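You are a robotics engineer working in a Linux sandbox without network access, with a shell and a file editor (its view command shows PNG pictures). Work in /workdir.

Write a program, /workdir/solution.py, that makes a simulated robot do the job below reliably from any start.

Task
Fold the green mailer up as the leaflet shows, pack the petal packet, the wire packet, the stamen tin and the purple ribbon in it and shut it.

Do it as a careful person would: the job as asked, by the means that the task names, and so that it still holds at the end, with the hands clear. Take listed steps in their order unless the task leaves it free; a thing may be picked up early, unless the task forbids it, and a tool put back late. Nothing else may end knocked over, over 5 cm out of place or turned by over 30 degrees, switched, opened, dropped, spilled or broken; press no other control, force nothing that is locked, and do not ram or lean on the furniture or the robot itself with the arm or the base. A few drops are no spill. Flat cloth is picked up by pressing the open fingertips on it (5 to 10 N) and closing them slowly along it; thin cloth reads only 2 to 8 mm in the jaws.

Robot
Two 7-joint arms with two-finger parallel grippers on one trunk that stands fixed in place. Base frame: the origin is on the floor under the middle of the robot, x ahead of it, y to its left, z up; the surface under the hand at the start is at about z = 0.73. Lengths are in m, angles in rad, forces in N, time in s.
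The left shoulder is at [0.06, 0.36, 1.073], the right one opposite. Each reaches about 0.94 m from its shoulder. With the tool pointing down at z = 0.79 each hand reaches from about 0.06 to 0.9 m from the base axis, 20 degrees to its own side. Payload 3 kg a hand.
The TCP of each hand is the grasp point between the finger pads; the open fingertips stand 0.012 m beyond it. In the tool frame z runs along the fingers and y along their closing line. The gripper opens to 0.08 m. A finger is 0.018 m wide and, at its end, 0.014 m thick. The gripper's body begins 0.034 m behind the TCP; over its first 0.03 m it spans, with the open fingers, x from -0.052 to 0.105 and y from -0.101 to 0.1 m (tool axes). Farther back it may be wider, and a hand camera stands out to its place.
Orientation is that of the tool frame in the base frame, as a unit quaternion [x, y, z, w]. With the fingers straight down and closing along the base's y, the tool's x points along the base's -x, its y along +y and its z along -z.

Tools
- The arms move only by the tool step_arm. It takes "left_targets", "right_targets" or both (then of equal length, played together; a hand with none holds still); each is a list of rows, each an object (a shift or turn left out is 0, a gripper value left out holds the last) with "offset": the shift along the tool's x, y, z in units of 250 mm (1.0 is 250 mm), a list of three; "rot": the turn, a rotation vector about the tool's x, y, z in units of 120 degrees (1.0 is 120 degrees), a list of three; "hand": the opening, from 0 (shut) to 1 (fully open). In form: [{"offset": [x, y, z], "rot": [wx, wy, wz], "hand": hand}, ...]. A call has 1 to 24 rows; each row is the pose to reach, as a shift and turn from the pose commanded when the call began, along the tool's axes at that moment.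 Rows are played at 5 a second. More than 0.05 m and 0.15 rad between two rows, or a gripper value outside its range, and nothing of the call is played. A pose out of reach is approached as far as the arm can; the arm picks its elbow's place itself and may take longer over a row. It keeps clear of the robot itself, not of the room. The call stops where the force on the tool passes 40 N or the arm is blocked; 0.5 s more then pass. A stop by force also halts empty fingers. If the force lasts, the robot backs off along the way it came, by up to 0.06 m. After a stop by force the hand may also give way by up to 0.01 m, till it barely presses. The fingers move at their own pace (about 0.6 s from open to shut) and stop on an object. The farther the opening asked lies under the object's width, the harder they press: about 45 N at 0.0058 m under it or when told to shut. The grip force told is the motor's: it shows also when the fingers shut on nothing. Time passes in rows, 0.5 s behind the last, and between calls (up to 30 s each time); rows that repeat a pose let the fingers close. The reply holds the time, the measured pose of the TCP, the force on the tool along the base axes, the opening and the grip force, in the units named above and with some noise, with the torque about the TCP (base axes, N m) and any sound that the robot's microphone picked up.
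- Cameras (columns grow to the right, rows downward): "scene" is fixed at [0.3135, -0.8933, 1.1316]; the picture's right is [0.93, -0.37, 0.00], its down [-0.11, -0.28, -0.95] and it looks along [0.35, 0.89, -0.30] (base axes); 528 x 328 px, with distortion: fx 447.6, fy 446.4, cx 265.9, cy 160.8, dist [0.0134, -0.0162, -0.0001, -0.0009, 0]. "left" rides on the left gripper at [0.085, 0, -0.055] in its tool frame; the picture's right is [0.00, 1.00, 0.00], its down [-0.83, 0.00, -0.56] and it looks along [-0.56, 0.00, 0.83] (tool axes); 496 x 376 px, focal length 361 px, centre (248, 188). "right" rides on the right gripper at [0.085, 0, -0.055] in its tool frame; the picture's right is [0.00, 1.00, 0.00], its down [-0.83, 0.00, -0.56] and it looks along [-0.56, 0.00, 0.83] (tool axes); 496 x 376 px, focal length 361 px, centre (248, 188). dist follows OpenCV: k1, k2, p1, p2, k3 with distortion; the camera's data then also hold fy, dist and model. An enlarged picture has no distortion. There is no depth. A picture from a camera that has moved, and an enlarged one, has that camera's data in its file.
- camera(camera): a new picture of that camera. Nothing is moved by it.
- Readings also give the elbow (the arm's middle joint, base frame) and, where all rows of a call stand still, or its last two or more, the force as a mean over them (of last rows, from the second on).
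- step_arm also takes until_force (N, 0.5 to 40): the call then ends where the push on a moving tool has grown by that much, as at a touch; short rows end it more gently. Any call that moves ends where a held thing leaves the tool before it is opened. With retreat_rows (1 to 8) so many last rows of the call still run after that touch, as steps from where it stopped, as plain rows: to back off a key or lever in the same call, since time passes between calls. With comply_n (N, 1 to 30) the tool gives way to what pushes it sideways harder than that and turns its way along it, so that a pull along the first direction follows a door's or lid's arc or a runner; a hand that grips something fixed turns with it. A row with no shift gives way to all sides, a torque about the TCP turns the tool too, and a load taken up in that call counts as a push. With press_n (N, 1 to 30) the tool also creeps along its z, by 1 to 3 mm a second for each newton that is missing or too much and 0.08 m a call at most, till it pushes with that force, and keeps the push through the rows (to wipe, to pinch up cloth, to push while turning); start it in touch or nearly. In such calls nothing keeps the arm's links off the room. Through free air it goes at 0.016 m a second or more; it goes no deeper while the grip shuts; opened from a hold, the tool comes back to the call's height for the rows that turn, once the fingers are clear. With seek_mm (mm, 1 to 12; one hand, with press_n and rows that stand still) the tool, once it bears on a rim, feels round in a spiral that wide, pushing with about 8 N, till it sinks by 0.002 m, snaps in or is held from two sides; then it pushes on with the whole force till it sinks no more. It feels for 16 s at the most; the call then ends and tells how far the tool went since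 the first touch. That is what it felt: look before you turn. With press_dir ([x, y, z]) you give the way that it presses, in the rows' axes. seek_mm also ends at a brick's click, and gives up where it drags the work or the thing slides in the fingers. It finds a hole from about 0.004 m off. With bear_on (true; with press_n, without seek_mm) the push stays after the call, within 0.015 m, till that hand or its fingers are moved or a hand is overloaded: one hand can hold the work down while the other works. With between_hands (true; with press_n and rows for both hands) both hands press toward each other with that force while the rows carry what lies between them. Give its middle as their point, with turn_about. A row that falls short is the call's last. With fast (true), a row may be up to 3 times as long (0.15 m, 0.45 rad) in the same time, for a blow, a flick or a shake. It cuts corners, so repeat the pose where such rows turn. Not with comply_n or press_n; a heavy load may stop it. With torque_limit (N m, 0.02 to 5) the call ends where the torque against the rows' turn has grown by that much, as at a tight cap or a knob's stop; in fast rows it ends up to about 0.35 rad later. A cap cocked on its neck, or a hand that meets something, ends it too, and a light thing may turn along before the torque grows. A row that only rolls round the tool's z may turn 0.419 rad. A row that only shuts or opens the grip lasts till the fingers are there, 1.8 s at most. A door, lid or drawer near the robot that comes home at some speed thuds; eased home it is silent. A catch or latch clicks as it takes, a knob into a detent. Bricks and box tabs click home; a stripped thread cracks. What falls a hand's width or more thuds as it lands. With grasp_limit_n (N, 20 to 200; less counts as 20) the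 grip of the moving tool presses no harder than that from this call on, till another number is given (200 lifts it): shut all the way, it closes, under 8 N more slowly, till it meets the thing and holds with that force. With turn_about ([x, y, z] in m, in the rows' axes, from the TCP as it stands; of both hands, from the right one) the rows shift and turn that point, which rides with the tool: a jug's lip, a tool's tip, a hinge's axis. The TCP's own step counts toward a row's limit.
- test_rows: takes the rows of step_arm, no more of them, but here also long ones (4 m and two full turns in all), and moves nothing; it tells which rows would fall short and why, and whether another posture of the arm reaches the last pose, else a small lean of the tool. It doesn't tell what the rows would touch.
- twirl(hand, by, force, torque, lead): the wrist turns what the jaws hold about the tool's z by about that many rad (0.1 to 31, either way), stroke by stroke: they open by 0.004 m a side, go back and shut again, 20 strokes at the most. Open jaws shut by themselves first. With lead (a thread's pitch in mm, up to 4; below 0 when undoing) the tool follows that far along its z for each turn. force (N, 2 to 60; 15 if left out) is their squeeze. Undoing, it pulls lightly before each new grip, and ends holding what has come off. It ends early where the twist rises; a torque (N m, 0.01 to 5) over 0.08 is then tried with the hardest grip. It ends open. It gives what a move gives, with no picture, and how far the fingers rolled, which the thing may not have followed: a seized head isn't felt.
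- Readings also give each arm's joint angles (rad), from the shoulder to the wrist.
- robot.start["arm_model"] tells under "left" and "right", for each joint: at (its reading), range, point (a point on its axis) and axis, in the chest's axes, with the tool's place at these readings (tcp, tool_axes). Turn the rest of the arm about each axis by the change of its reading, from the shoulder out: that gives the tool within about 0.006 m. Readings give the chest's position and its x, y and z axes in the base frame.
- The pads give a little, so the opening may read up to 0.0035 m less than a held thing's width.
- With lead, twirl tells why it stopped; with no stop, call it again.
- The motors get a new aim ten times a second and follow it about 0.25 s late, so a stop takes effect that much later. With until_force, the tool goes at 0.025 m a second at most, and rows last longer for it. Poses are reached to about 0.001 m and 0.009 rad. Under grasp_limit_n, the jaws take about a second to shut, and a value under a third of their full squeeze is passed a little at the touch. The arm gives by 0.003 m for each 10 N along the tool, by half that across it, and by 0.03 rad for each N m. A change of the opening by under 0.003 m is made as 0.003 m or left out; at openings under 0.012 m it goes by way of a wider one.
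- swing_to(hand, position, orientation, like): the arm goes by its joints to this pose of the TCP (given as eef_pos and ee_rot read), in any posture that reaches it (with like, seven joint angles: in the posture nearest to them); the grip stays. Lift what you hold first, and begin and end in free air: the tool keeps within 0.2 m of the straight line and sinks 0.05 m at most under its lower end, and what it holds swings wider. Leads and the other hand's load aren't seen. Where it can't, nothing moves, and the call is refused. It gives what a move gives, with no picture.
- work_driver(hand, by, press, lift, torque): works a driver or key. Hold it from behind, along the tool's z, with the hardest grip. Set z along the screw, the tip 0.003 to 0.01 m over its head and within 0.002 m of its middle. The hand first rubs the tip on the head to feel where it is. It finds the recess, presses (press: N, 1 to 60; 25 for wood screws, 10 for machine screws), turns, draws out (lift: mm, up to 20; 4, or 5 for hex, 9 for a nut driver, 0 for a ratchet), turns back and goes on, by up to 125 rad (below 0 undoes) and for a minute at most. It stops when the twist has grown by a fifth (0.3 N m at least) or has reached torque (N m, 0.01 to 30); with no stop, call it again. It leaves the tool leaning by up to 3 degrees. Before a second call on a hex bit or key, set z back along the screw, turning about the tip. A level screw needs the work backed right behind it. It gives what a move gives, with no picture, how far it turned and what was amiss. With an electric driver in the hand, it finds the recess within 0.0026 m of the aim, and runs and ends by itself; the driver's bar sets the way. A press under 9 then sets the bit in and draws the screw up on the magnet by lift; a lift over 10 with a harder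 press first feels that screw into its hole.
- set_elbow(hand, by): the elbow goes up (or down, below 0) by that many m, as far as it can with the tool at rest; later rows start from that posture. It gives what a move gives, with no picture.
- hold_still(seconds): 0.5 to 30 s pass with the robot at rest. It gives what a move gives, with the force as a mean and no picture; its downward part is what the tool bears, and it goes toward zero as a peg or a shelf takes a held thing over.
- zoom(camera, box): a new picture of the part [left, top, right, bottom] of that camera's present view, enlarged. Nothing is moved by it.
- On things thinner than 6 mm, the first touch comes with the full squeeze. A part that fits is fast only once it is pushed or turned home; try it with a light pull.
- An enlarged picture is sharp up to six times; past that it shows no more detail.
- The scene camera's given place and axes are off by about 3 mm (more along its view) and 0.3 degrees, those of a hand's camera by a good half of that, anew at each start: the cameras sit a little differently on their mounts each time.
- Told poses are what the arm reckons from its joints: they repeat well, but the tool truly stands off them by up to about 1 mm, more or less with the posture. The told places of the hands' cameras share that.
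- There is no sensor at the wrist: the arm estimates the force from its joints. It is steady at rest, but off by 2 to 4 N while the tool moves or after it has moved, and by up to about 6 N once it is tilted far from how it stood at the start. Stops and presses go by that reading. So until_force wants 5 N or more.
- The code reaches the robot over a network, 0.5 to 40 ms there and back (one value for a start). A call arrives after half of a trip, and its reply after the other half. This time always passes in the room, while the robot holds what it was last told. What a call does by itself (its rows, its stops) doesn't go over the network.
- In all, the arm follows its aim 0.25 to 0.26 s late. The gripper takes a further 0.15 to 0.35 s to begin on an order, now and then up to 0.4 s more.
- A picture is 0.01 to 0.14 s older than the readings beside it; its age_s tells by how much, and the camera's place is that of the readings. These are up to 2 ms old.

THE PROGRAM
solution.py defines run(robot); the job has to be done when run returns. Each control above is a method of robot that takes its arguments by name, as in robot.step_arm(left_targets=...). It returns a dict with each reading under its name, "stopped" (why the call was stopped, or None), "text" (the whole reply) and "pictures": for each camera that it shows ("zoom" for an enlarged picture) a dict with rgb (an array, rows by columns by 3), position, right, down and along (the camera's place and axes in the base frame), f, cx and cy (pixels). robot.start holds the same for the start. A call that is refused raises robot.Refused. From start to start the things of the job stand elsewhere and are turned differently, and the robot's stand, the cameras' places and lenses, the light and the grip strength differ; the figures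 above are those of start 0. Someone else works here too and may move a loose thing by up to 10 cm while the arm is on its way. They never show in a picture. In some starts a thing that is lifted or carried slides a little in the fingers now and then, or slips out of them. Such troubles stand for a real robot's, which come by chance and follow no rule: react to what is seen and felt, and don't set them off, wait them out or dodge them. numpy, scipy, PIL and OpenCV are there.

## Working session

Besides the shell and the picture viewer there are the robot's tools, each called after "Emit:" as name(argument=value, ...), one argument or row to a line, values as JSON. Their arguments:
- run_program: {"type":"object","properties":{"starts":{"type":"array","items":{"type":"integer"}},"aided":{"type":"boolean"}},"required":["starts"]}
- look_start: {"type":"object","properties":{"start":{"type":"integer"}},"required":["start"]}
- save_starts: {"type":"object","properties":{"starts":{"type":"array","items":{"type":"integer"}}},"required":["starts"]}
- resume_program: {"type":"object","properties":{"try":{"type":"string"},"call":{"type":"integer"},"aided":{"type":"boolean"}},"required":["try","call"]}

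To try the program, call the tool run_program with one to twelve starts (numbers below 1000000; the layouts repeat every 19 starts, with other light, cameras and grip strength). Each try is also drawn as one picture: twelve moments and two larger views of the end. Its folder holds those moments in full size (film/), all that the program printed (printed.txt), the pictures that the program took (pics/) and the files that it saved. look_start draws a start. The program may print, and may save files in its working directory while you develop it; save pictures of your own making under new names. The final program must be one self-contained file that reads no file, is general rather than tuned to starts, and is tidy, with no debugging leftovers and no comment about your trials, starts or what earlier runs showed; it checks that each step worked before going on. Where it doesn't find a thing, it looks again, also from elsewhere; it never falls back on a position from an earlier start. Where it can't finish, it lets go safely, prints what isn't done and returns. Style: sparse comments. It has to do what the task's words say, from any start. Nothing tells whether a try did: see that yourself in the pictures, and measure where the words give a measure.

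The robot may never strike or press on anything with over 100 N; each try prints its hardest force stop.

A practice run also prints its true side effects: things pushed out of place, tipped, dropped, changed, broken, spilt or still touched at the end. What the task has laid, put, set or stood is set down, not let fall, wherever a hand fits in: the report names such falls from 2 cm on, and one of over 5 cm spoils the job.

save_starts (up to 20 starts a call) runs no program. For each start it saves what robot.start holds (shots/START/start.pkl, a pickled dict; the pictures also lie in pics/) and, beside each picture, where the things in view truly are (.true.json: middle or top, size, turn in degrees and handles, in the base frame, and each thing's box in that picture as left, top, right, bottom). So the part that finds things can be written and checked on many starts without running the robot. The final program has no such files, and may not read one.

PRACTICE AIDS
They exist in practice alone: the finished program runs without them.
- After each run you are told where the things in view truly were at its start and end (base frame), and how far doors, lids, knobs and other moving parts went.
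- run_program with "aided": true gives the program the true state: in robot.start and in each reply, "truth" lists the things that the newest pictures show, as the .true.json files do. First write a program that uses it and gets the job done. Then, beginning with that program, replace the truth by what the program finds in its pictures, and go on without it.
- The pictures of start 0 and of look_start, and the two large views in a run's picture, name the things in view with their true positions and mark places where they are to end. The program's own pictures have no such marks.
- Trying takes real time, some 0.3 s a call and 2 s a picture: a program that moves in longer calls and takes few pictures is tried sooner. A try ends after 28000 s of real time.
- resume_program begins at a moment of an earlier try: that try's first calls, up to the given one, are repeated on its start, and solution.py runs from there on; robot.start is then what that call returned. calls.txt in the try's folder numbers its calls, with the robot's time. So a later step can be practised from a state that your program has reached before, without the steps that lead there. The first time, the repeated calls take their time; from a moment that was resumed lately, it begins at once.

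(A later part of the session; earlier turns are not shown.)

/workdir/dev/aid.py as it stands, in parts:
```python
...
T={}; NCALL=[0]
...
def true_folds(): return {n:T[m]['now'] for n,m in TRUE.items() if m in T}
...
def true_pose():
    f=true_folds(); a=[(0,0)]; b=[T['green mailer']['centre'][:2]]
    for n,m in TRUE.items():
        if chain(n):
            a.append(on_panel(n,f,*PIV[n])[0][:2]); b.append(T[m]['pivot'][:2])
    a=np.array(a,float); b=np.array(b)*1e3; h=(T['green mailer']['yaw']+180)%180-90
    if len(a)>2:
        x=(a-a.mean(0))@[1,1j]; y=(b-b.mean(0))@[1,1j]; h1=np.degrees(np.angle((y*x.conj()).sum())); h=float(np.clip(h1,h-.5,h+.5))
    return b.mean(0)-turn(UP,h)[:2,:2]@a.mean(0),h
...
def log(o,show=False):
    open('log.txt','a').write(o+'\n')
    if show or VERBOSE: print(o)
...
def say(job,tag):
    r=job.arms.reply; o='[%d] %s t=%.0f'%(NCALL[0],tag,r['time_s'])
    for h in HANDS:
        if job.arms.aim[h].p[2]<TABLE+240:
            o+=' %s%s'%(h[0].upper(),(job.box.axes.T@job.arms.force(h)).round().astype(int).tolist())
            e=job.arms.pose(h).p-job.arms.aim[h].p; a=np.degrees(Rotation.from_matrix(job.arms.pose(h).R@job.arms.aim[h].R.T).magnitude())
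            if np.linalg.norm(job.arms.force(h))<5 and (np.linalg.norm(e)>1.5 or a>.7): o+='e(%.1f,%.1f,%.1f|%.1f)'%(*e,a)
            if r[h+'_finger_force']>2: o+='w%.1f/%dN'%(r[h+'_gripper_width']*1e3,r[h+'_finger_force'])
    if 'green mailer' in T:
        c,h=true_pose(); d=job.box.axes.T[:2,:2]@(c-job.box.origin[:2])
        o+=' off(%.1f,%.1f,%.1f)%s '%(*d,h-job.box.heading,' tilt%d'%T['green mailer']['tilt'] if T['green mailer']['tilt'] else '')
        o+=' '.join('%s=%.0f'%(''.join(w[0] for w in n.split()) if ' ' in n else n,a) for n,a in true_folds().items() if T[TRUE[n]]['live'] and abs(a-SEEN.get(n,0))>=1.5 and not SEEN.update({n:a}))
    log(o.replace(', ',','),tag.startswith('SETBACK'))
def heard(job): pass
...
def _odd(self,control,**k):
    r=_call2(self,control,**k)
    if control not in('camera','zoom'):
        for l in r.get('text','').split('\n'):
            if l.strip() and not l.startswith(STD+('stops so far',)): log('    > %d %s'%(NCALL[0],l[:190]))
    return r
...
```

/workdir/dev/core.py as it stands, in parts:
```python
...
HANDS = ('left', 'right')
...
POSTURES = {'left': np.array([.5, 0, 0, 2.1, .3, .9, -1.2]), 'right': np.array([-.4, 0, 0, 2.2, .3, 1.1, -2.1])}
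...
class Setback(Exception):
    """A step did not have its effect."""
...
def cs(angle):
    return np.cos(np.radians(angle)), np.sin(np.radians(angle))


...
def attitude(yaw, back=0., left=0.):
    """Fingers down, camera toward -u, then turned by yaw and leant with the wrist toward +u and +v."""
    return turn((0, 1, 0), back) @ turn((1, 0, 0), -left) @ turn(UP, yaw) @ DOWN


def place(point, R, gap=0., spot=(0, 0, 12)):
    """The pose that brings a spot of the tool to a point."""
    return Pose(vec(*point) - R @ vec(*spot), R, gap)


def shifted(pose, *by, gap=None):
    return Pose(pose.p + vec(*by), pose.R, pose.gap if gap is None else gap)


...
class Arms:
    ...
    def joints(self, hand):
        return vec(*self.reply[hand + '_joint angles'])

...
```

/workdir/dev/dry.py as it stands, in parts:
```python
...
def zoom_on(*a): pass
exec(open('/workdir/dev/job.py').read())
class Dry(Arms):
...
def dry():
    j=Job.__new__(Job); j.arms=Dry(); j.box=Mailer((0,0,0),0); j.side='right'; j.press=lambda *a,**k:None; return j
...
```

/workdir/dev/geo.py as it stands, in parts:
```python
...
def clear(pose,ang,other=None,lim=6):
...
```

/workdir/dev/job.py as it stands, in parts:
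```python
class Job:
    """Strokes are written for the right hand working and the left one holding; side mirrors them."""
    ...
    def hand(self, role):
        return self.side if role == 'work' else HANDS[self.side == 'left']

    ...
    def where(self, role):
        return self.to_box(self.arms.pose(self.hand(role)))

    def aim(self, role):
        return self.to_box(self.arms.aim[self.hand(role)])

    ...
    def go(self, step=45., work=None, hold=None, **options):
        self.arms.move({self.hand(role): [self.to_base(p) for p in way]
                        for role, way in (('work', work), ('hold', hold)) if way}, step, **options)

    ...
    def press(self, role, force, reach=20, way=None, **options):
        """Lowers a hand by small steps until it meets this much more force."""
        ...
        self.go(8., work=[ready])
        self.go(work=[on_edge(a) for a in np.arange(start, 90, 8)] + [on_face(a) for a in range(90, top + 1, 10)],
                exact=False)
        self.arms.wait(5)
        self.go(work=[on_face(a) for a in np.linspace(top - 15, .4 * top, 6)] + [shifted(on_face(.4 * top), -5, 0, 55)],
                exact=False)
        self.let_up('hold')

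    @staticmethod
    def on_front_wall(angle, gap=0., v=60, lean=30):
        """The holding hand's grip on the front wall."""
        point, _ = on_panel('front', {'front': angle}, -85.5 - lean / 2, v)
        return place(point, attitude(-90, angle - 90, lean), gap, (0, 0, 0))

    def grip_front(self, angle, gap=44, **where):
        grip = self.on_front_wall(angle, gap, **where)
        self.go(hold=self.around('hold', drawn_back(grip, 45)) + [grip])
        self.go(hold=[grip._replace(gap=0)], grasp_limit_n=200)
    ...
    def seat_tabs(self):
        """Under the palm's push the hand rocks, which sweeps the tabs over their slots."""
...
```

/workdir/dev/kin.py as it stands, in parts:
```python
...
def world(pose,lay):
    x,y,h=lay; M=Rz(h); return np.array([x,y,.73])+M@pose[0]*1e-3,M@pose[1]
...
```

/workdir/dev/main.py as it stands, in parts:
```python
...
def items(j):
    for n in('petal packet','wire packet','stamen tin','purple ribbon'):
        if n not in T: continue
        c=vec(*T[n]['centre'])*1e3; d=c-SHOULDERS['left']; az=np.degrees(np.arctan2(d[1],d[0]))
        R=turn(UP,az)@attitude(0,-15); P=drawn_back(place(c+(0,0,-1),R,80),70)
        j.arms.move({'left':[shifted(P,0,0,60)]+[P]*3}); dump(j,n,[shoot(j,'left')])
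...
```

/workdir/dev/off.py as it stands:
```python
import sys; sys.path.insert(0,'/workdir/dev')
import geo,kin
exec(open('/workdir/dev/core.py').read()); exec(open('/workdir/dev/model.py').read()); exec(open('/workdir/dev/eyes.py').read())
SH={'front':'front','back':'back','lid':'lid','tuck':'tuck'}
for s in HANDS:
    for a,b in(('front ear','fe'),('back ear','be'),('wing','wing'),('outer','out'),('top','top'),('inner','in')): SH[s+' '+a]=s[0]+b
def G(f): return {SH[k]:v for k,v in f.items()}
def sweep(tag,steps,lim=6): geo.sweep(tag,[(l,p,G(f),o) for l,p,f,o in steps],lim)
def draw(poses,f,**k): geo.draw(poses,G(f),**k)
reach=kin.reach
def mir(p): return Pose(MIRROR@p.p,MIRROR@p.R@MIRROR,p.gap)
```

```bash
cd /workdir; tail -16 runs/066_start3/log.txt | sed 's/ t=[0-9]*//' | cut -c1-150; grep -n -A22 "def seat_tabs" runs/066_start3/solution.py; cut -c1-160 runs/067_start3/printed.txt | head -40; grep -A14 "def seat_tabs" runs/049_start0/solution.py; grep -i -B3 -A3 click runs/049_start0/printed.txt runs/047_start0/printed.txt | cut -c1-200 | head -50
```

```text
[122] == side1 L[0,2,2]w2.9/44N R[0,-1,2]w0.0/30N off(0.5,1.0,0.0) 
[123]   lock_side L[1,1,0]w2.9/44N R[-1,0,3] off(0.7,0.9,0.1) ro=90 rt=45 ri=12
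[124]   lock_side L[1,2,1]w2.9/43N R[0,0,2] off(0.4,0.7,0.1) ro=87 rt=77
[125]   lock_side L[0,2,2]w2.9/43N R[0,1,4] off(0.4,0.7,0.0) ro=89 rt=83 ri=33
[126]   lock_side L[0,2,2]w2.9/44N R[-1,2,1] off(0.2,0.4,-0.1) back=83 rbe=89 ri=66
[127]   seat_tabs L[0,1,4]w2.9/43N R[1,0,0] off(0.4,1.1,0.1) ri=59
[128]   seat_tabs L[0,0,4]w2.9/43N R[1,1,1] off(-0.0,0.8,-0.1) ri=63
[129]   seat_tabs L[0,1,4]w2.9/43N R[0,0,2] off(0.4,1.5,0.0) back=85 rt=86 ri=69
[130]   seat_tabs L[0,0,3]w2.9/44N R[0,2,2] off(0.2,0.7,-0.1) rt=88 ri=75
[131]   seat_tabs L[1,1,3]w2.9/44N R[1,3,5]w14.2/6N off(0.4,0.8,0.0) rt=74 ri=97
[132]   seat_tabs L[0,-1,4]w2.9/43N R[-1,3,7]w9.1/19N off(0.4,0.7,0.0) rt=70 ri=110
[133]   seat_tabs L[0,-1,4]w2.9/43N R[-4,3,11]w9.1/19N off(0.4,0.7,0.1) 
[134]   seat_tabs L[0,0,4]w2.9/43N R[0,2,-1] off(0.1,0.4,-0.1) 
[135]   press L[-1,-1,5]w2.9/44N R[3,1,3] off(-0.7,0.0,-0.3) 
[136]   press L[-1,-1,4]w2.9/44N R[5,1,20] off(-0.7,0.0,-0.3) 
[141] SETBACK the tabs did not click L[-1,-2,4]w2.9/43N R[4,2,20] off(-0.7,0.0,-0.3) 
690:    def seat_tabs(self):
691-        astride = place((-8, -92.7, 22), attitude(0), 10.2)
692-        self.arms.sounds.clear()
693-        def closed_to(gap):
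694-            return place((-8, -98 + max(gap, 10) / 2, 22 + .15 * gap), attitude(0), gap)
695-
696-        self.go(work=[closed_to(38)], slips=True)
697-        for g in (32,26,20,14,8,2):
698-            self.go(work=[closed_to(g)], slips=True)
699-        if 'click' not in self.arms.sounds:
700-            self.go(work=[astride], slips=True)
701-            self.press('work', 22, slips=True)
702-        for _ in range(5):
703-            if 'click' in self.arms.sounds:
704-                break
705-            self.arms.wait(1)
706-        if 'click' not in self.arms.sounds:
707-            raise Setback('the tabs did not click')
708-        self.go(work=[astride._replace(gap=self.aim('work').gap)], slips=True)
709-        self.go(work=[astride._replace(gap=30)])
710-        self.go(work=[shifted(astride, 0, 0, 70, gap=30)])
711-
712-    def swap(self):
[2]   s1 t=258 L[0,1,3]w2.9/44N R[1,0,0]w36.0/2N off(-0.2,0.4,-0.0) front=88 back=83 rbe=90 ro=89 rt=82 ri=60
[3]   s1 t=259 L[0,2,4]w2.9/43N R[1,2,2] off(-0.2,0.2,-0.1) rt=84 ri=65
     o88.2 t84.4 i64.9 sum237.5 back83.6 w30.6 []
[4]   s1 t=260 L[0,1,4]w2.9/44N R[0,2,0] off(-0.1,-0.1,-0.0) rt=89 ri=72
     o88.7 t88.7 i71.7 sum249.1 back83.9 w22.6 []
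[5]   s1 t=262 L[1,-1,2]w2.9/43N R[-2,2,4]w16.8/11N off(-0.3,-0.3,-0.0) rt=81 ri=87
     o89.0 t80.9 i86.9 sum256.8 back84.1 w16.8 []
    > 6 stopped in row 1 (right hand): the held thing left the tool; the commanded pose is now the measured one
[7]   s1 t=264 L[0,2,1]w2.9/43N R[1,0,0] off(0.7,0.9,-0.0) rt=75 ri=104
     o89.7 t74.6 i104.5 sum268.8 back84.2 w12.5 []
[8]   press t=265 L[0,2,0]w2.9/44N R[0,1,0] off(0.7,0.9,-0.0) 
    > 9 heard: click, click
[9]   press t=266 L[0,1,0]w2.9/43N R[1,1,7] off(0.7,0.9,0.0) back=85 rt=81 ri=98
[10]   press t=267 L[1,1,0]w2.9/44N R[1,1,14] off(0.7,0.9,-0.0) back=88 rt=85 ri=94
     o89.7 t84.9 i94.4 sum269.0 back88.2 w12.5 ['click', 'click']
[11]   s1 t=268 L[1,1,0]w2.9/44N R[2,0,11] off(0.6,0.8,0.1) 
     o90.0 t85.0 i94.3 sum269.3 back88.2 w12.5 ['click', 'click']
[12]   s1 t=269 L[0,1,1]w2.9/43N R[0,0,0] off(0.7,0.9,0.0) 
[13]   s1 t=270 L[0,1,0]w2.9/44N R[0,1,0] off(0.4,0.8,0.1) 
[14]   s1 t=271 L[0,1,0]w2.9/43N R[0,0,0] off(0.6,0.9,0.1) 
     o89.5 t85.0 i94.2 sum268.7 back88.2 w30.4 ['click', 'click']
    q r[1.4,-0.5,-1.6,2.1,-0.3,1.1,-1.6]e(-1.0,0.5,-0.3|0.41)
[] 278.1
[-0.45 -0.45 -0.01] [-0.08 -0.02  0.16]
    q r[-0.1,0.0,-0.1,2.1,0.3,1.1,-2.0]e(-0.4,-0.2,0.2|0.18)
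[] 286.0
[0.15 0.05 0.19] [-0.24 -0.18  0.14]
    q r[-0.1,0.0,-0.2,2.1,0.3,1.1,-2.0]e(-0.6,-0.0,-0.9|0.52)
[0.7, -0.699, -0.103, -0.102] [0.5779, -0.4628, 1.0316]
[21] == s1 t=290 L[0,0,0]w2.9/44N off(0.2,0.7,-0.0) lbe=-35
    def seat_tabs(self):
        astride = place((-8, -92.7, 22), attitude(0), 10.2)
        self.arms.sounds.clear()
        def closed_to(gap):
            return place((-8, -98 + max(gap, 10) / 2, 22 + .15 * gap), attitude(0), gap)

        self.go(work=[closed_to(38)], slips=True); say(self,'astride')
        for g in (32,26,20,14,8,2):
            self.go(work=[closed_to(g)], slips=True); say(self,'g%d w%.1f f%d'%(g,self.where('work').gap,self.arms.reply[self.side+'_finger_force']))
        if 'click' not in self.arms.sounds:
            self.go(work=[astride], slips=True); say(self,'loose')
            self.press('work', 22, slips=True); say(self,'pressed')
        for _ in range(5):
            if 'click' in self.arms.sounds:
                break
runs/049_start0/printed.txt-[7] g20 w21.6 f12 t=316 L[1,-5,-2] R[0,3,2] off(0.2,-0.7,-0.2) tilt0 front=88 back=88 lfe=90 lo=90 lt=84 li=96 rfe=89 rbe=89 ro=89 rt=97 ri=64
runs/049_start0/printed.txt-    > 8 stopped in row 1 (right hand): the held thing left the tool; the commanded pose is now the measured one
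runs/049_start0/printed.txt-[9] g14 w14.4 f0 t=319 L[1,-1,-1] R[0,0,0] off(1.3,1.1,0.1) tilt0 front=88 back=88 lfe=90 lo=90 lt=84 li=96 rfe=90 rbe=90 ro=90 rt=80 ri=99
runs/049_start0/printed.txt:    > 10 heard: click, click
runs/049_start0/printed.txt-[10] g8 w9.4 f28 t=320 L[1,-3,-1] R[-1,2,0] off(0.8,0.0,0.1) tilt0 front=88 back=89 lfe=90 lo=90 lt=83 li=96 rfe=90 rbe=90 ro=90 rt=81 ri=99
runs/049_start0/printed.txt-[11] g2 w9.4 f27 t=321 L[1,-3,-1] R[-1,1,2] off(0.8,0.2,0.2) tilt0 front=88 back=89 lfe=90 lo=90 lt=83 li=96 rfe=90 rbe=90 ro=90 rt=81 ri=99
runs/049_start0/printed.txt-[15] == seat_tabs t=323 L[0,0,0] R[1,1,0] off(0.5,0.9,0.0) tilt1 front=89 back=89 lfe=90 lo=90 lt=83 li=96 rfe=90 rbe=90 ro=90 rt=81 ri=98
--
runs/047_start0/printed.txt-[62] roll 150 t=274 L[1,-1,4] R[1,0,0] off(0.0,-0.4,0.1) tilt0 front=88 back=82 lfe=89 lo=89 lt=79 li=69 rfe=86 rbe=92
runs/047_start0/printed.txt-[63] roll 170 t=274 L[1,-3,2] R[1,2,1] off(0.0,-0.1,0.2) tilt0 front=88 back=82 lfe=89 lo=89 lt=79 li=89 rfe=86 rbe=92
runs/047_start0/printed.txt-[64] astride t=276 L[0,-1,4] R[0,1,0] off(0.2,-0.5,0.1) tilt0 front=88 back=83 lfe=90 lo=90 lt=69 li=111 rfe=86 rbe=92
runs/047_start0/printed.txt:    > 67 heard: click, click
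runs/047_start0/printed.txt-[68] pressed t=281 L[3,-6,22] R[1,2,0] off(-0.3,-0.1,0.4) tilt0 front=88 back=87 lfe=90 lo=90 lt=86 li=94 rfe=86 rbe=92
runs/047_start0/printed.txt-[72] == lock_side t=284 L[0,0,3] R[1,-1,0] off(0.2,-0.9,0.0) tilt0 front=88 back=88 lfe=90 lo=90 lt=84 li=96 rfe=86 rbe=92
runs/047_start0/printed.txt-[78] == swap t=295 L[0,0,-1] R[0,0,2] off(-1.0,-0.8,-0.0) tilt0 front=88 back=88 lfe=90 lo=90 lt=84 li=96 rfe=86 rbe=92
--
runs/047_start0/printed.txt-[96] wait t=319 L[0,-4,-3] R[3,0,24] off(-1.9,-2.1,-0.5) tilt0 front=88 lfe=90 lbe=90 lo=90 lt=84 li=96 rfe=90 rbe=90 ro=90 rt=70 ri=104
runs/047_start0/printed.txt-[97] wait t=320 L[1,-5,-4] R[2,0,26] off(-1.9,-2.1,-0.5) tilt0 front=88 lfe=90 lbe=90 lo=90 lt=84 li=96 rfe=90 rbe=90 ro=90 rt=70 ri=104
runs/047_start0/printed.txt-[98] wait t=322 L[1,-5,-4] R[2,0,26] off(-1.9,-2.1,-0.5) tilt0 front=88 lfe=90 lbe=90 lo=90 lt=84 li=96 rfe=90 rbe=90 ro=90 rt=70 ri=105
runs/047_start0/printed.txt:[98] SETBACK the tabs did not click t=322 L[1,-5,-4] R[2,0,26] off(-1.9,-2.1,-0.5) tilt0 front=88 lfe=90 lbe=90 lo=90 lt=84 li=96 rfe=90 rbe=90 ro=90 rt=70 ri=105
```

```bash
cd /workdir; grep -h "'a'" runs/072*/log.txt; grep " q \|swung" runs/072_start18/log.txt | cut -c1-150|tail -3; grep " q \|swung\|reach" runs/072_start6/log.txt | cut -c1-150 | tail -16; cat > /tmp/t.py <<'E'
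exec(open('/workdir/dev/dry.py').read())
def track(h,poses,lay,q=None):
    q=POSTURES[h].copy() if q is None else q; out=[]
    for p in poses:
        q,e,m=kin.ik(h,*kin.world(p,lay),q); out.append(np.r_[q,e])
    return np.array(out)
np.set_printoptions(precision=2,suppress=True,linewidth=150)
for lay in((.400,-.2,0),(.425,-.25,0),(.47,-.25,0),(.512,-.22,0),(.512,-.26,0)):
    print(lay)
    for lean,v in((30,60),(38,56),(15,60)):
        P=[shifted(Job.on_front_wall(max(82,a-6),v=v,lean=lean),113*(1-cs(a)[0]),0,114*cs(a)[1]) for a in range(0,109,6)]
        Q=track('left',[place((0,100,200),attitude(-90))]+P,lay); print('  lean',lean,'q6',Q[[1,6,11,16,19],5],'q5',Q[[1,6,11,16,19],4],'q7',Q[[1,19],6])
E
python3 /tmp/t.py
```

```text
{'a': array([ 464.28963067, -226.14285714,  730.        ]), 'b': array([ 512., -248.,  730.])}
{'a': array([ 512., -250.,  730.]), 'b': array([ 512., -220.,  730.])}
{'a': array([ 512., -200.,  730.]), 'b': array([ 512., -225.,  730.])}
{'a': array([ 421.28059707, -250.        ,  730.        ]), 'b': array([ 512., -220.,  730.])}
{'a': array([ 513.04904898, -200.        ,  730.        ]), 'b': array([ 513.04904898, -220.        ,  730.        ])}
{'a': array([ 363.07330145, -200.        ,  730.        ]), 'b': array([ 512., -220.,  730.])}
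    swung right[-0.4, -0.2, -0.0, 2.4, 0.3, 1.1, -2.1]e(0.0,-0.0,-0.2|0.24)
    q l[0.1,-0.0,0.5,2.3,0.4,0.8,-1.2]e(-0.1,0.3,0.4|0.12) r[-0.4,-0.2,-0.0,2.4,0.3,1.1,-2.1]e(0.5,0.0,0.3|0.08)
    q l[0.3,-0.0,0.3,2.3,0.3,0.8,-1.2]e(-0.2,0.1,-0.5|0.18) r[-0.3,-0.2,-0.0,2.4,0.3,1.1,-2.1]e(-0.1,-0.0,-0.1|0.24)
    q l[-1.3,0.7,1.9,2.5,-0.6,0.8,-0.5]e(0.1,0.5,-0.1|0.34) r[-0.2,-0.4,-0.1,2.6,0.3,1.0,-2.0]e(0.1,0.2,0.1|0.33)
    swung left[0.2, -0.2, 0.4, 2.5, 0.5, 0.8, -1.3]e(-0.4,0.0,-0.0|0.18)
    q l[0.6,-0.2,-0.0,2.5,0.3,0.7,-1.2]e(0.2,-0.1,-0.1|0.12) r[-0.1,-0.4,-0.2,2.6,0.2,1.0,-2.0]e(-0.2,-0.5,-0.1|0.31)
    q r[-0.2,-0.4,-0.1,2.6,0.3,1.1,-2.0]e(-0.8,0.1,0.3|0.18)
    q l[1.2,-0.2,-0.5,2.4,0.2,0.7,-1.1]e(0.3,0.2,-0.1|0.35) r[-0.2,-0.4,-0.1,2.6,0.3,1.1,-2.0]e(-0.4,-0.1,0.1|0.19)
    q l[1.2,-0.2,-0.6,2.4,0.2,0.7,-1.0]e(-0.2,0.2,0.3|0.24) r[-0.1,-0.4,-0.2,2.6,0.2,1.0,-2.0]e(-0.2,0.1,-0.5|0.12)
    q l[1.3,-0.2,-0.6,2.4,0.2,0.7,-1.0]e(-0.1,-0.1,0.2|0.18) r[-0.5,-0.4,0.1,2.6,0.4,1.1,-2.1]e(-0.5,-0.5,-0.0|0.31)
    q r[-0.4,-0.0,0.1,2.2,0.3,1.1,-2.0]e(-0.1,0.5,0.1|0.18)
    q r[0.2,-0.1,-0.5,2.2,0.3,1.1,-2.0]e(0.0,-0.3,0.7|0.24)
    q r[0.1,-0.1,-0.4,2.2,0.3,1.1,-2.0]e(-0.9,-0.2,0.6|0.44)
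    q r[-0.2,-0.0,-0.1,2.2,0.3,1.1,-2.0]e(0.6,0.3,-0.3|0.31)
    q l[1.6,0.3,-1.2,2.1,0.7,0.9,-1.4]e(0.4,0.7,-0.1|0.31) r[-0.2,-0.0,-0.1,2.2,0.3,1.1,-2.0]e(0.7,0.4,-0.2|0.31)
    swung left[0.5, 0.1, 0.0, 2.1, 0.3, 0.8, -1.2]e(-0.5,-0.4,-0.1|0.27)
    q l[1.4,0.2,-0.9,2.1,0.5,0.9,-1.4]e(0.1,-0.2,0.6|0.12)
    swung left[0.5, 0.1, 0.0, 2.1, 0.3, 0.8, -1.2]e(-0.1,0.2,0.2|0.24)
    q l[0.6,0.1,-0.0,2.1,0.3,0.8,-1.2]e(-0.1,0.6,-0.0|0.24)
(0.4, -0.2, 0)
  lean 30 q6 [-0.36 -0.23 -0.08  0.1   0.64] q5 [-0.13 -0.49 -0.25  0.55  0.82] q7 [-0.58 -1.4 ]
  lean 38 q6 [-0.51 -0.42 -0.24 -0.05  0.58] q5 [-0.25 -0.62 -0.91 -0.32  0.99] q7 [-0.57 -1.57]
  lean 15 q6 [-0.03  0.1   0.22  0.35  0.78] q5 [-0.01  0.04  0.1   0.18  0.43] q7 [-0.53 -1.06]
(0.425, -0.25, 0)
  lean 30 q6 [-0.24 -0.13  0.    0.22  0.69] q5 [-0.06 -0.24  0.16  0.68  0.72] q7 [-0.64 -1.27]
  lean 38 q6 [-0.39 -0.3  -0.13  0.02  0.63] q5 [-0.23 -0.65 -0.43  0.09  0.94] q7 [-0.58 -1.46]
  lean 15 q6 [0.09 0.19 0.31 0.44 0.87] q5 [-0.    0.03  0.07  0.14  0.38] q7 [-0.52 -0.98]
(0.47, -0.25, 0)
  lean 30 q6 [-0.17 -0.06  0.09  0.3   0.77] q5 [ 0.   -0.08  0.45  0.64  0.66] q7 [-0.79 -1.24]
  lean 38 q6 [-0.3  -0.2  -0.06  0.17  0.71] q5 [-0.18 -0.54 -0.18  0.68  0.86] q7 [-0.73 -1.41]
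  lean 15 q6 [0.14 0.24 0.36 0.51 0.97] q5 [0.03 0.07 0.09 0.15 0.35] q7 [-0.62 -0.98]
(0.512, -0.22, 0)
  lean 30 q6 [-0.14 -0.03  0.17  0.36  0.84] q5 [0.06 0.   0.66 0.66 0.63] q7 [-0.95 -1.27]
  lean 38 q6 [-0.25 -0.14 -0.01  0.34  0.78] q5 [-0.12 -0.44 -0.01  0.98  0.82] q7 [-0.92 -1.42]
  lean 15 q6 [0.14 0.25 0.38 0.53 1.03] q5 [0.07 0.12 0.14 0.17 0.33] q7 [-0.75 -1.03]
(0.512, -0.26, 0)
  lean 30 q6 [-0.09  0.02  0.2   0.38  0.86] q5 [0.11 0.19 0.58 0.56 0.59] q7 [-0.93 -1.19]
  lean 38 q6 [-0.21 -0.11  0.03  0.34  0.79] q5 [-0.06 -0.28  0.21  0.89  0.77] q7 [-0.91 -1.34]
  lean 15 q6 [0.21 0.31 0.43 0.59 1.11] q5 [0.05 0.09 0.1  0.14 0.32] q7 [-0.69 -0.96]
```

```bash
cd /workdir; python3 - <<'E'
s=open('dev/job.py').read()
a=s.index('    def seat_tabs(self):'); b=s.index('    @staticmethod\n    def grasp_for')
s=s[:a]+'''    def seat_tabs(self):
        """The jaws are rocked shut round the double wall, then twisted to ease the tabs over their slots."""
        def astride(gap, rock=0., twist=0.):
            return place((-8, -98 + gap / 2, 22), attitude(-twist, 0, rock), gap, (0, 0, 4))

        self.arms.sounds.clear()
        self.go(work=[astride(gap, 4 - gap / 6) for gap in (38, 32, 26, 22, 18)], slips=True)
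        for _ in range(6):
            self.go(work=[astride(12.5, rock) for rock in (2, 0, -2, -4, -6, -6, -2)], slips=True)
            if self.where('work').gap < 14.2:
                break
        for twist in (9, 13, 17, 21, 25):
            if 'click' not in self.arms.sounds:
                self.go(work=[astride(12.5, 0, t) for t in np.linspace(0, twist, 10)], slips=True)
                self.go(work=[astride(12.5, rock, twist) for rock in (-2, -4, 0)] + [astride(12.5)], slips=True)
            self.press('work', 12, slips=True)
            self.go(work=[astride(12.5)], slips=True)
            if 'click' in self.arms.sounds:
                break
        else:
            raise Setback('the tabs did not click')
        self.go(work=[astride(12.5)._replace(gap=30)] * 2 + [shifted(astride(12.5), 0, 0, 70, gap=30)], slips=True)

'''+s[b:]
open('dev/job.py','w').write(s)
s=open('dev/aid.py').read()
s=s.replace("    log(o.replace(', ',','),","""    f=true_folds()
    if tag.strip() in('seat_tabs','press') and f.get(job.side+' inner',0)>30:
        a=np.cumsum([f[job.side+' '+k] for k in('outer','top','inner')]); o+=' TAB %.1f/%.1f/%.1f w%.1f'%(96+cs(a)[0]@(58,6.5,59.5),a[0],a[1]-a[0],job.where('work').gap)
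    log(o.replace(', ',','),""")
s=s.replace("if control not in('camera','zoom'):","""if control=='step_arm':
        for h in HANDS:
            q=self.joints(h)
            if abs(q[4])>1.5 and h+'_targets' in k: log('    twisted '+h+str(q.round(1).tolist()))
    if control not in('camera','zoom'):""")
open('dev/aid.py','w').write(s)
E
cat > /tmp/x.py <<'E'
VERBOSE=True
def s1(j): j.side='right'; j.arms.aim['left']=j.arms.aim['left']._replace(gap=0); j.seat_tabs()
E
dev/b s1 /tmp/x.py
```

```text
(no output)
```

Emit:
resume_program(
  try="072_start16",
  call=122,
  aided=true,
)

```text
start 16: the program ran to its end; ended at 271 s after 20 calls; force stops 1, the hardest at 46 N; side effects: parcel front is still touched; parcel right side is still touched; picture: runs/073_start16/film.png
truly, at the start (base frame, m): green mailer middle [0.536, -0.187, 0.731], turned -86.0 degrees; petal packet middle [0.84, 0.08, 0.745], turned -87.0 degrees; green mailer inside top [0.54, -0.187, 0.733], turned -86.0 degrees; wire packet middle [0.755, 0.075, 0.744], turned -87.0 degrees; stamen tin middle [0.833, 0.22, 0.745], turned -177.0 degrees; purple ribbon middle [0.748, 0.215, 0.745], turned 3.0 degrees; green mailer front wall middle [0.451, -0.193, 0.731], turned to -0.0 degrees (shut 90.0, open 0.0); green mailer left outer wall middle [0.528, -0.062, 0.731], turned to -0.0 degrees (shut 90.0, open 0.0); green mailer left front ear middle [0.444, -0.076, 0.731], turned to -0.0 degrees (shut 90.0, open 0.0); green mailer back wall middle [0.622, -0.181, 0.731], turned to -0.0 degrees (shut 90.0, open 0.0); green mailer left wall top middle [0.525, -0.03, 0.731], turned to 0.0 degrees (shut 90.0, open 0.0); green mailer left back ear middle [0.612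, -0.064, 0.731], turned to 0.0 degrees (shut 90.0, open 0.0); green mailer left inner wall middle [0.523, 0.002, 0.731], turned to 0.0 degrees (shut 90.0, open 0.0); green mailer right front ear middle [0.461, -0.31, 0.731], turned to -0.0 degrees (shut 90.0, open 0.0); green mailer right outer wall middle [0.545, -0.312, 0.731], turned to -0.0 degrees (shut 90.0, open 0.0); green mailer right back ear middle [0.629, -0.298, 0.731], turned to 0.0 degrees (shut 90.0, open 0.0)
truly, at the end (base frame, m): green mailer middle [0.513, -0.225, 0.731], turned -90.0 degrees; petal packet middle [0.84, 0.08, 0.745], turned -87.0 degrees; green mailer inside top [0.517, -0.225, 0.733], turned -90.0 degrees; green mailer right outer wall middle [0.513, -0.321, 0.761], turned to 89.5 degrees (shut 90.0, open 0.0); green mailer right inner wall middle [0.513, -0.312, 0.763], turned to 104.5 degrees (shut 90.0, open 0.0); green mailer right front ear middle [0.481, -0.318, 0.76], turned to 89.5 degrees (shut 90.0, open 0.0); green mailer right wall top middle [0.513, -0.318, 0.791], turned to 70.5 degrees (shut 90.0, open 0.0); green mailer right back ear middle [0.546, -0.317, 0.76], turned to 89.5 degrees (shut 90.0, open 0.0); green mailer left front ear middle [0.453, -0.108, 0.759], turned to -3.7 degrees (shut 90.0, open 0.0); green mailer front wall middle [0.455, -0.225, 0.76], turned to 87.6 degrees (shut 90.0, open 0.0); green mailer left outer wall middle [0.512, -0.1, 0.732], turned to 0.7 degrees (shut 90.0, open 0.0); green mailer right lid wing middle [0.575, -0.33, 0.845], turned to 0.1 degrees (shut 90.0, open 0.0); green mailer back wall middle [0.571, -0.225, 0.761], turned to 87.0 degrees (shut 90.0, open 0.0); green mailer lid middle [0.574, -0.225, 0.844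], turned to 1.1 degrees (shut 90.0, open 0.0); green mailer left inner wall middle [0.512, -0.036, 0.734], turned to 1.3 degrees (shut 90.0, open 0.0); green mailer tuck flap middle [0.577, -0.225, 0.925], turned to 0.1 degrees (shut 90.0, open 0.0)
truly, parts that move: green mailer front wall turns from 90 (shut) to 0 (open) degrees: -0 at the start, -3 to 142.4 on the way, 87.6 at the end; green mailer left outer wall turns from 90 (shut) to 0 (open) degrees: -0 at the start, -0 to 3.2 on the way, 0.7 at the end; green mailer left front ear turns from 90 (shut) to 0 (open) degrees: -0 at the start, -16.6 to -0 on the way, -3.7 at the end; green mailer back wall turns from 90 (shut) to 0 (open) degrees: -0 at the start, -0 to 160.2 on the way, 87 at the end; green mailer left wall top turns from 90 (shut) to 0 (open) degrees: 0 at the start, -0.4 to 3 on the way, 1.2 at the end; green mailer left back ear turns from 90 (shut) to 0 (open) degrees: 0 at the start, -71.6 to 0.2 on the way, -39.9 at the end; green mailer left inner wall turns from 90 (shut) to 0 (open) degrees: 0 at the start, 0 to 2.3 on the way, 1.3 at the end; green mailer right front ear turns from 90 (shut) to 0 (open) degrees: -0 at the start, -16.6 to 147.4 on the way, 89.5 at the end
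ach, approached as far as the arm can: row 1 (row 1: the arm would meet the other arm; short by 0.005 m and 0.035 rad)
[3]   seat_tabs t=256 L[-1,4,3]w2.7/43N R[0,-6,7]w21.4/18N off(0.2,1.7,0.1) front=88 back=87 lfe=-4 rfe=90 rbe=90 ro=90 rt=85 ri=79 TAB 73.3/89.8/85.3 w21.4
    > 4 right hand out of reach, approached as far as the arm can: row 1 (row 1: the arm would meet the other arm; short by 0.007 m and 0.052 rad)
    > 5 right hand out of reach, approached as far as the arm can: row 1 (row 1: the arm would meet the other arm; short by 0.006 m and 0.035 rad)
[6]   seat_tabs t=260 L[0,4,2]e(0.3,1.5,-0.2|0.2)w2.7/43N R[-1,-1,15]w14.7/12N off(0.6,1.8,0.3) rt=71 ri=101 TAB 81.8/90.4/71.3 w14.7
    > 7 right hand out of reach, approached as far as the arm can: row 1 (row 1: the arm would meet the other arm; short by 0.0 m and 0.07 rad)
    > 8 right hand out of reach, approached as far as the arm can: row 1 (row 1: the arm would meet the other arm; short by 0.003 m and 0.017 rad)
[9]   seat_tabs t=263 L[0,3,3]w2.7/43N R[3,8,19]w14.5/10N off(0.5,0.5,0.3)  TAB 82.3/90.4/71.0 w14.5
    > 10 right hand out of reach, approached as far as the arm can: row 1 (row 1: the arm would meet the other arm; short by 0.0 m and 0.07 rad)
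    > 11 right hand out of reach, approached as far as the arm can: row 1 (row 1: the arm would meet the other arm; short by 0.004 m and 0.035 rad)
[12]   seat_tabs t=266 L[0,1,4]w2.7/42N R[3,9,28]w14.3/10N off(0.6,0.3,0.3)  TAB 82.6/90.4/70.7 w14.3
    > 13 right hand out of reach, approached as far as the arm can: row 1 (row 1: the arm would meet the other arm; short by 0.0 m and 0.07 rad)
    > 14 right hand out of reach, approached as far as the arm can: row 1 (row 1: the arm would meet the other arm; short by 0.003 m and 0.035 rad)
[15]   seat_tabs t=269 L[0,-1,3]w2.7/43N R[3,12,34]w14.3/10N off(0.6,-0.1,0.3) ri=102 TAB 83.1/90.0/71.1 w14.3
    > 16 right hand out of reach, approached as far as the arm can: row 1 (row 1: the arm would meet the other arm; short by 0.0 m and 0.07 rad)
    > 17 stopped in row 3 (right hand): the force on the tool passed its limit at 46 N (the readings are from after the stop); the commanded pose is now the measured one
[17]   seat_tabs t=270 L[0,1,3]w2.7/42N R[0,0,5]w13.0/4N off(1.1,-0.2,0.1) ri=104 TAB 84.7/89.5/70.5 w13.0
[17] SETBACK a hand was stopped: stopped in row 3 (right hand): the force on the tool passed its limit at 46 N (the reading t=270 L[0,1,3]w2.7/42N R[0,0,5]w13.0/4N off(1.1,-0.2,0.1)
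```

```bash
cd /workdir; cat > /tmp/x.py <<'E'
def short(job,**ways):
    t={}
    for role,way in ways.items():
        h=job.hand(role); p,R,_=job.arms.aim[h]
        t[h+'_targets']=[{'offset':(R.T@(r.p-p)/250).tolist(),'rot':(np.degrees(Rotation.from_matrix(R.T@r.R).as_rotvec())/120).tolist(),'hand':float(r.gap/80)} for r in map(job.to_base,way)]
    x=job.arms.robot.test_rows(**t)['text']
    m=re.findall(r'short by ([\d.]+) m and ([\d.]+)',x)
    return '%d'%(float(m[0][0])*1e3) if m else '.'
def s1(j):
    j.side='right'; print(j.arms.joints('left').round(2),j.arms.joints('right').round(2),j.arms.reply['left_elbow'],j.arms.reply['right_elbow'])
    for v,lean in((60,30),(56,38),(66,30),(66,36),(50,45),(70,20)):
        H=j.on_front_wall(88,v=v,lean=lean); o='v%d lean%d:'%(v,lean)
        for u,yaw in((-8,0),(12,0),(-8,-15),(-8,15)):
            o+=' | '+' '.join(short(j,hold=[H]*2,work=[place((u,-130,22),attitude(yaw,0,0),30,(0,0,4)),place((u,-79,22),attitude(yaw,0,r),38,(0,0,4))]) for r in(0,4,8,12))
        print(o)
E
dev/b s1 /tmp/x.py
```

```text
(no output)
```

Emit:
resume_program(
  try="072_start16",
  call=122,
)

```text
start 16: the program crashed; ended at 253 s after 1 calls; force stops 0; side effects: parcel front is still touched; parcel right inner is still touched; picture: runs/074_start16/film.png
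truly, at the start (base frame, m): green mailer middle [0.536, -0.187, 0.731], turned -86.0 degrees; petal packet middle [0.84, 0.08, 0.745], turned -87.0 degrees; green mailer inside top [0.54, -0.187, 0.733], turned -86.0 degrees; wire packet middle [0.755, 0.075, 0.744], turned -87.0 degrees; stamen tin middle [0.833, 0.22, 0.745], turned -177.0 degrees; purple ribbon middle [0.748, 0.215, 0.745], turned 3.0 degrees; green mailer front wall middle [0.451, -0.193, 0.731], turned to -0.0 degrees (shut 90.0, open 0.0); green mailer left outer wall middle [0.528, -0.062, 0.731], turned to -0.0 degrees (shut 90.0, open 0.0); green mailer left front ear middle [0.444, -0.076, 0.731], turned to -0.0 degrees (shut 90.0, open 0.0); green mailer back wall middle [0.622, -0.181, 0.731], turned to -0.0 degrees (shut 90.0, open 0.0); green mailer left wall top middle [0.525, -0.03, 0.731], turned to 0.0 degrees (shut 90.0, open 0.0); green mailer left back ear middle [0.612, -0.064, 0.731], turned to 0.0 degrees (shut 90.0, open 0.0); green mailer left inner wall middle [0.523, 0.002, 0.731], turned to 0.0 degrees (shut 90.0, open 0.0); green mailer right front ear middle [0.461, -0.31, 0.731], turned to -0.0 degrees (shut 90.0, open 0.0); green mailer right outer wall middle [0.545, -0.312, 0.731], turned to -0.0 degrees (shut 90.0, open 0.0); green mailer right back ear middle [0.629, -0.298, 0.731], turned to 0.0 degrees (shut 90.0, open 0.0)
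truly, at the end (base frame, m): green mailer middle [0.512, -0.225, 0.732], turned -90.0 degrees; petal packet middle [0.84, 0.08, 0.745], turned -87.0 degrees; green mailer inside top [0.516, -0.225, 0.733], turned -90.0 degrees; green mailer right outer wall middle [0.512, -0.321, 0.761], turned to 88.7 degrees (shut 90.0, open 0.0); green mailer right wall top middle [0.512, -0.318, 0.789], turned to 98.0 degrees (shut 90.0, open 0.0); green mailer right inner wall middle [0.512, -0.3, 0.764], turned to 51.4 degrees (shut 90.0, open 0.0); green mailer right front ear middle [0.479, -0.317, 0.76], turned to 89.4 degrees (shut 90.0, open 0.0); green mailer right back ear middle [0.545, -0.317, 0.76], turned to 89.4 degrees (shut 90.0, open 0.0); green mailer left front ear middle [0.453, -0.107, 0.759], turned to -3.7 degrees (shut 90.0, open 0.0); green mailer front wall middle [0.454, -0.225, 0.76], turned to 87.7 degrees (shut 90.0, open 0.0); green mailer left outer wall middle [0.512, -0.1, 0.732], turned to 0.9 degrees (shut 90.0, open 0.0); green mailer right lid wing middle [0.573, -0.33, 0.845], turned to 0.1 degrees (shut 90.0, open 0.0); green mailer back wall middle [0.57, -0.225, 0.761], turned to 87.0 degrees (shut 90.0, open 0.0); green mailer lid middle [0.573, -0.225, 0.844], turned to 1.1 degrees (shut 90.0, open 0.0); green mailer left inner wall middle [0.512, -0.036, 0.734], turned to 1.3 degrees (shut 90.0, open 0.0); green mailer tuck flap middle [0.576, -0.225, 0.925], turned to 0.1 degrees (shut 90.0, open 0.0)
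truly, parts that move: green mailer front wall turns from 90 (shut) to 0 (open) degrees: -0 at the start, -0 to 87.7 on the way, 87.7 at the end; green mailer left outer wall turns from 90 (shut) to 0 (open) degrees: -0 at the start, -0 to 0.9 on the way, 0.9 at the end; green mailer left front ear turns from 90 (shut) to 0 (open) degrees: -0 at the start, -3.7 to -0 on the way, -3.7 at the end; green mailer back wall turns from 90 (shut) to 0 (open) degrees: -0 at the start, -0 to 87 on the way, 87 at the end; green mailer left wall top turns from 90 (shut) to 0 (open) degrees: 0 at the start, 0 to 1.3 on the way, 1.3 at the end; green mailer left back ear turns from 90 (shut) to 0 (open) degrees: 0 at the start, 0 to 0 on the way, 0 at the end; green mailer left inner wall turns from 90 (shut) to 0 (open) degrees: 0 at the start, 0 to 1.3 on the way, 1.3 at the end; green mailer right front ear turns from 90 (shut) to 0 (open) degrees: -0 at the start, -0 to 89.4 on the way, 89.4 at the end
Traceback (most recent call last):
  File "solution.py", line 926, in run
    job=Job(robot); job.arms.call('camera',camera='scene'); adopt_truth(job); JOB.append(job)
                                                            ~~~~~~~~~~~^^^^^
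  File "solution.py", line 920, in adopt_truth
    c,h=true_pose(); job.box.origin[:2]=c; job.box.heading=h; job.box.folds.update(true_folds())
        ~~~~~~~~~^^
  File "solution.py", line 827, in true_pose
    f=true_folds(); a=[(0,0)]; b=[T['green mailer']['centre'][:2]]
                                  ~^^^^^^^^^^^^^^^^
KeyError: 'green mailer'
```

Emit:
resume_program(
  try="072_start16",
  call=122,
  aided=true,
)

```text
start 16: the program ran to its end; ended at 253 s after 97 calls; force stops 0; side effects: parcel front is still touched; parcel right inner is still touched; picture: runs/075_start16/film.png
truly, at the start (base frame, m): green mailer middle [0.536, -0.187, 0.731], turned -86.0 degrees; petal packet middle [0.84, 0.08, 0.745], turned -87.0 degrees; green mailer inside top [0.54, -0.187, 0.733], turned -86.0 degrees; wire packet middle [0.755, 0.075, 0.744], turned -87.0 degrees; stamen tin middle [0.833, 0.22, 0.745], turned -177.0 degrees; purple ribbon middle [0.748, 0.215, 0.745], turned 3.0 degrees; green mailer front wall middle [0.451, -0.193, 0.731], turned to -0.0 degrees (shut 90.0, open 0.0); green mailer left outer wall middle [0.528, -0.062, 0.731], turned to -0.0 degrees (shut 90.0, open 0.0); green mailer left front ear middle [0.444, -0.076, 0.731], turned to -0.0 degrees (shut 90.0, open 0.0); green mailer back wall middle [0.622, -0.181, 0.731], turned to -0.0 degrees (shut 90.0, open 0.0); green mailer left wall top middle [0.525, -0.03, 0.731], turned to 0.0 degrees (shut 90.0, open 0.0); green mailer left back ear middle [0.612, -0.064, 0.731], turned to 0.0 degrees (shut 90.0, open 0.0); green mailer left inner wall middle [0.523, 0.002, 0.731], turned to 0.0 degrees (shut 90.0, open 0.0); green mailer right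 front ear middle [0.461, -0.31, 0.731], turned to -0.0 degrees (shut 90.0, open 0.0); green mailer right outer wall middle [0.545, -0.312, 0.731], turned to -0.0 degrees (shut 90.0, open 0.0); green mailer right back ear middle [0.629, -0.298, 0.731], turned to 0.0 degrees (shut 90.0, open 0.0)
truly, at the end (base frame, m): green mailer middle [0.512, -0.225, 0.731], turned -90.0 degrees; petal packet middle [0.84, 0.08, 0.745], turned -87.0 degrees; green mailer inside top [0.516, -0.225, 0.733], turned -90.0 degrees; green mailer right outer wall middle [0.512, -0.321, 0.761], turned to 88.7 degrees (shut 90.0, open 0.0); green mailer right wall top middle [0.512, -0.318, 0.789], turned to 98.0 degrees (shut 90.0, open 0.0); green mailer right inner wall middle [0.512, -0.3, 0.764], turned to 51.4 degrees (shut 90.0, open 0.0); green mailer right front ear middle [0.479, -0.317, 0.76], turned to 89.4 degrees (shut 90.0, open 0.0); green mailer right back ear middle [0.545, -0.317, 0.76], turned to 89.4 degrees (shut 90.0, open 0.0); green mailer left front ear middle [0.453, -0.107, 0.759], turned to -3.7 degrees (shut 90.0, open 0.0); green mailer front wall middle [0.454, -0.225, 0.76], turned to 87.7 degrees (shut 90.0, open 0.0); green mailer left outer wall middle [0.512, -0.1, 0.732], turned to 0.9 degrees (shut 90.0, open 0.0); green mailer right lid wing middle [0.573, -0.33, 0.845], turned to 0.1 degrees (shut 90.0, open 0.0); green mailer back wall middle [0.57, -0.225, 0.761], turned to 87.0 degrees (shut 90.0, open 0.0); green mailer lid middle [0.573, -0.225, 0.844], turned to 1.1 degrees (shut 90.0, open 0.0); green mailer left inner wall middle [0.512, -0.036, 0.734], turned to 1.3 degrees (shut 90.0, open 0.0); green mailer tuck flap middle [0.576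, -0.225, 0.925], turned to 0.1 degrees (shut 90.0, open 0.0)
truly, parts that move: green mailer front wall turns from 90 (shut) to 0 (open) degrees: -0 at the start, -0 to 87.7 on the way, 87.7 at the end; green mailer left outer wall turns from 90 (shut) to 0 (open) degrees: -0 at the start, -0 to 0.9 on the way, 0.9 at the end; green mailer left front ear turns from 90 (shut) to 0 (open) degrees: -0 at the start, -3.7 to -0 on the way, -3.7 at the end; green mailer back wall turns from 90 (shut) to 0 (open) degrees: -0 at the start, -0 to 87 on the way, 87 at the end; green mailer left wall top turns from 90 (shut) to 0 (open) degrees: 0 at the start, 0 to 1.3 on the way, 1.3 at the end; green mailer left back ear turns from 90 (shut) to 0 (open) degrees: 0 at the start, 0 to 0 on the way, 0 at the end; green mailer left inner wall turns from 90 (shut) to 0 (open) degrees: 0 at the start, 0 to 1.3 on the way, 1.3 at the end; green mailer right front ear turns from 90 (shut) to 0 (open) degrees: -0 at the start, -0 to 89.4 on the way, 89.4 at the end
[ 0.93  0.73  0.05  1.89  1.29  0.24 -1.85] [ 1.14  0.66 -0.88  2.44  1.15  0.55 -0.71] [0.2199, 0.1398, 1.2552] [0.216, -0.1721, 1.2899]
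v60 lean30: | . . . . | . . . . | . . . . | . . . .
v56 lean38: | 26 26 26 26 | . . . . | . . . . | . . . .
v66 lean30: | . . . . | . . . . | . . . . | . . . .
v66 lean36: | . . . . | . . . . | . . . . | . . . .
v50 lean45: | . . . . | . . . . | . . . . | . . . .
v70 lean20: | . . . . | . . . . | . . . . | . . . .
```

```bash
cd /workdir; python3 - <<'E'
s=open('/tmp/x.py').read()
a=s.index("    m=re.findall")
s=s[:a]+'''    return x.replace('\\n',' ')[:260]
def s1(j):
    j.side='right'; print(j.aim('work').p.round(),j.aim('hold').p.round())
    W=lambda v,r=0,g=38,u=-8:place((u,v,22),attitude(0,0,r),g,(0,0,4))
    for v in(-95,-85,-79,-70,-50): print(v,short(j,work=[W(v)]))
    print('g12',short(j,work=[W(-70,0,12)]))
    print('u12',short(j,work=[W(-50,0,38,12)]))
    for v,lean in((60,30),(56,38),(66,30),(70,20)):
        print(v,lean,short(j,hold=[j.on_front_wall(88,v=v,lean=lean)]*2,work=[W(-110),W(-50)]))
'''
open('/tmp/x.py','w').write(s)
E
dev/b s1 /tmp/x.py
```

```text
(no output)
```

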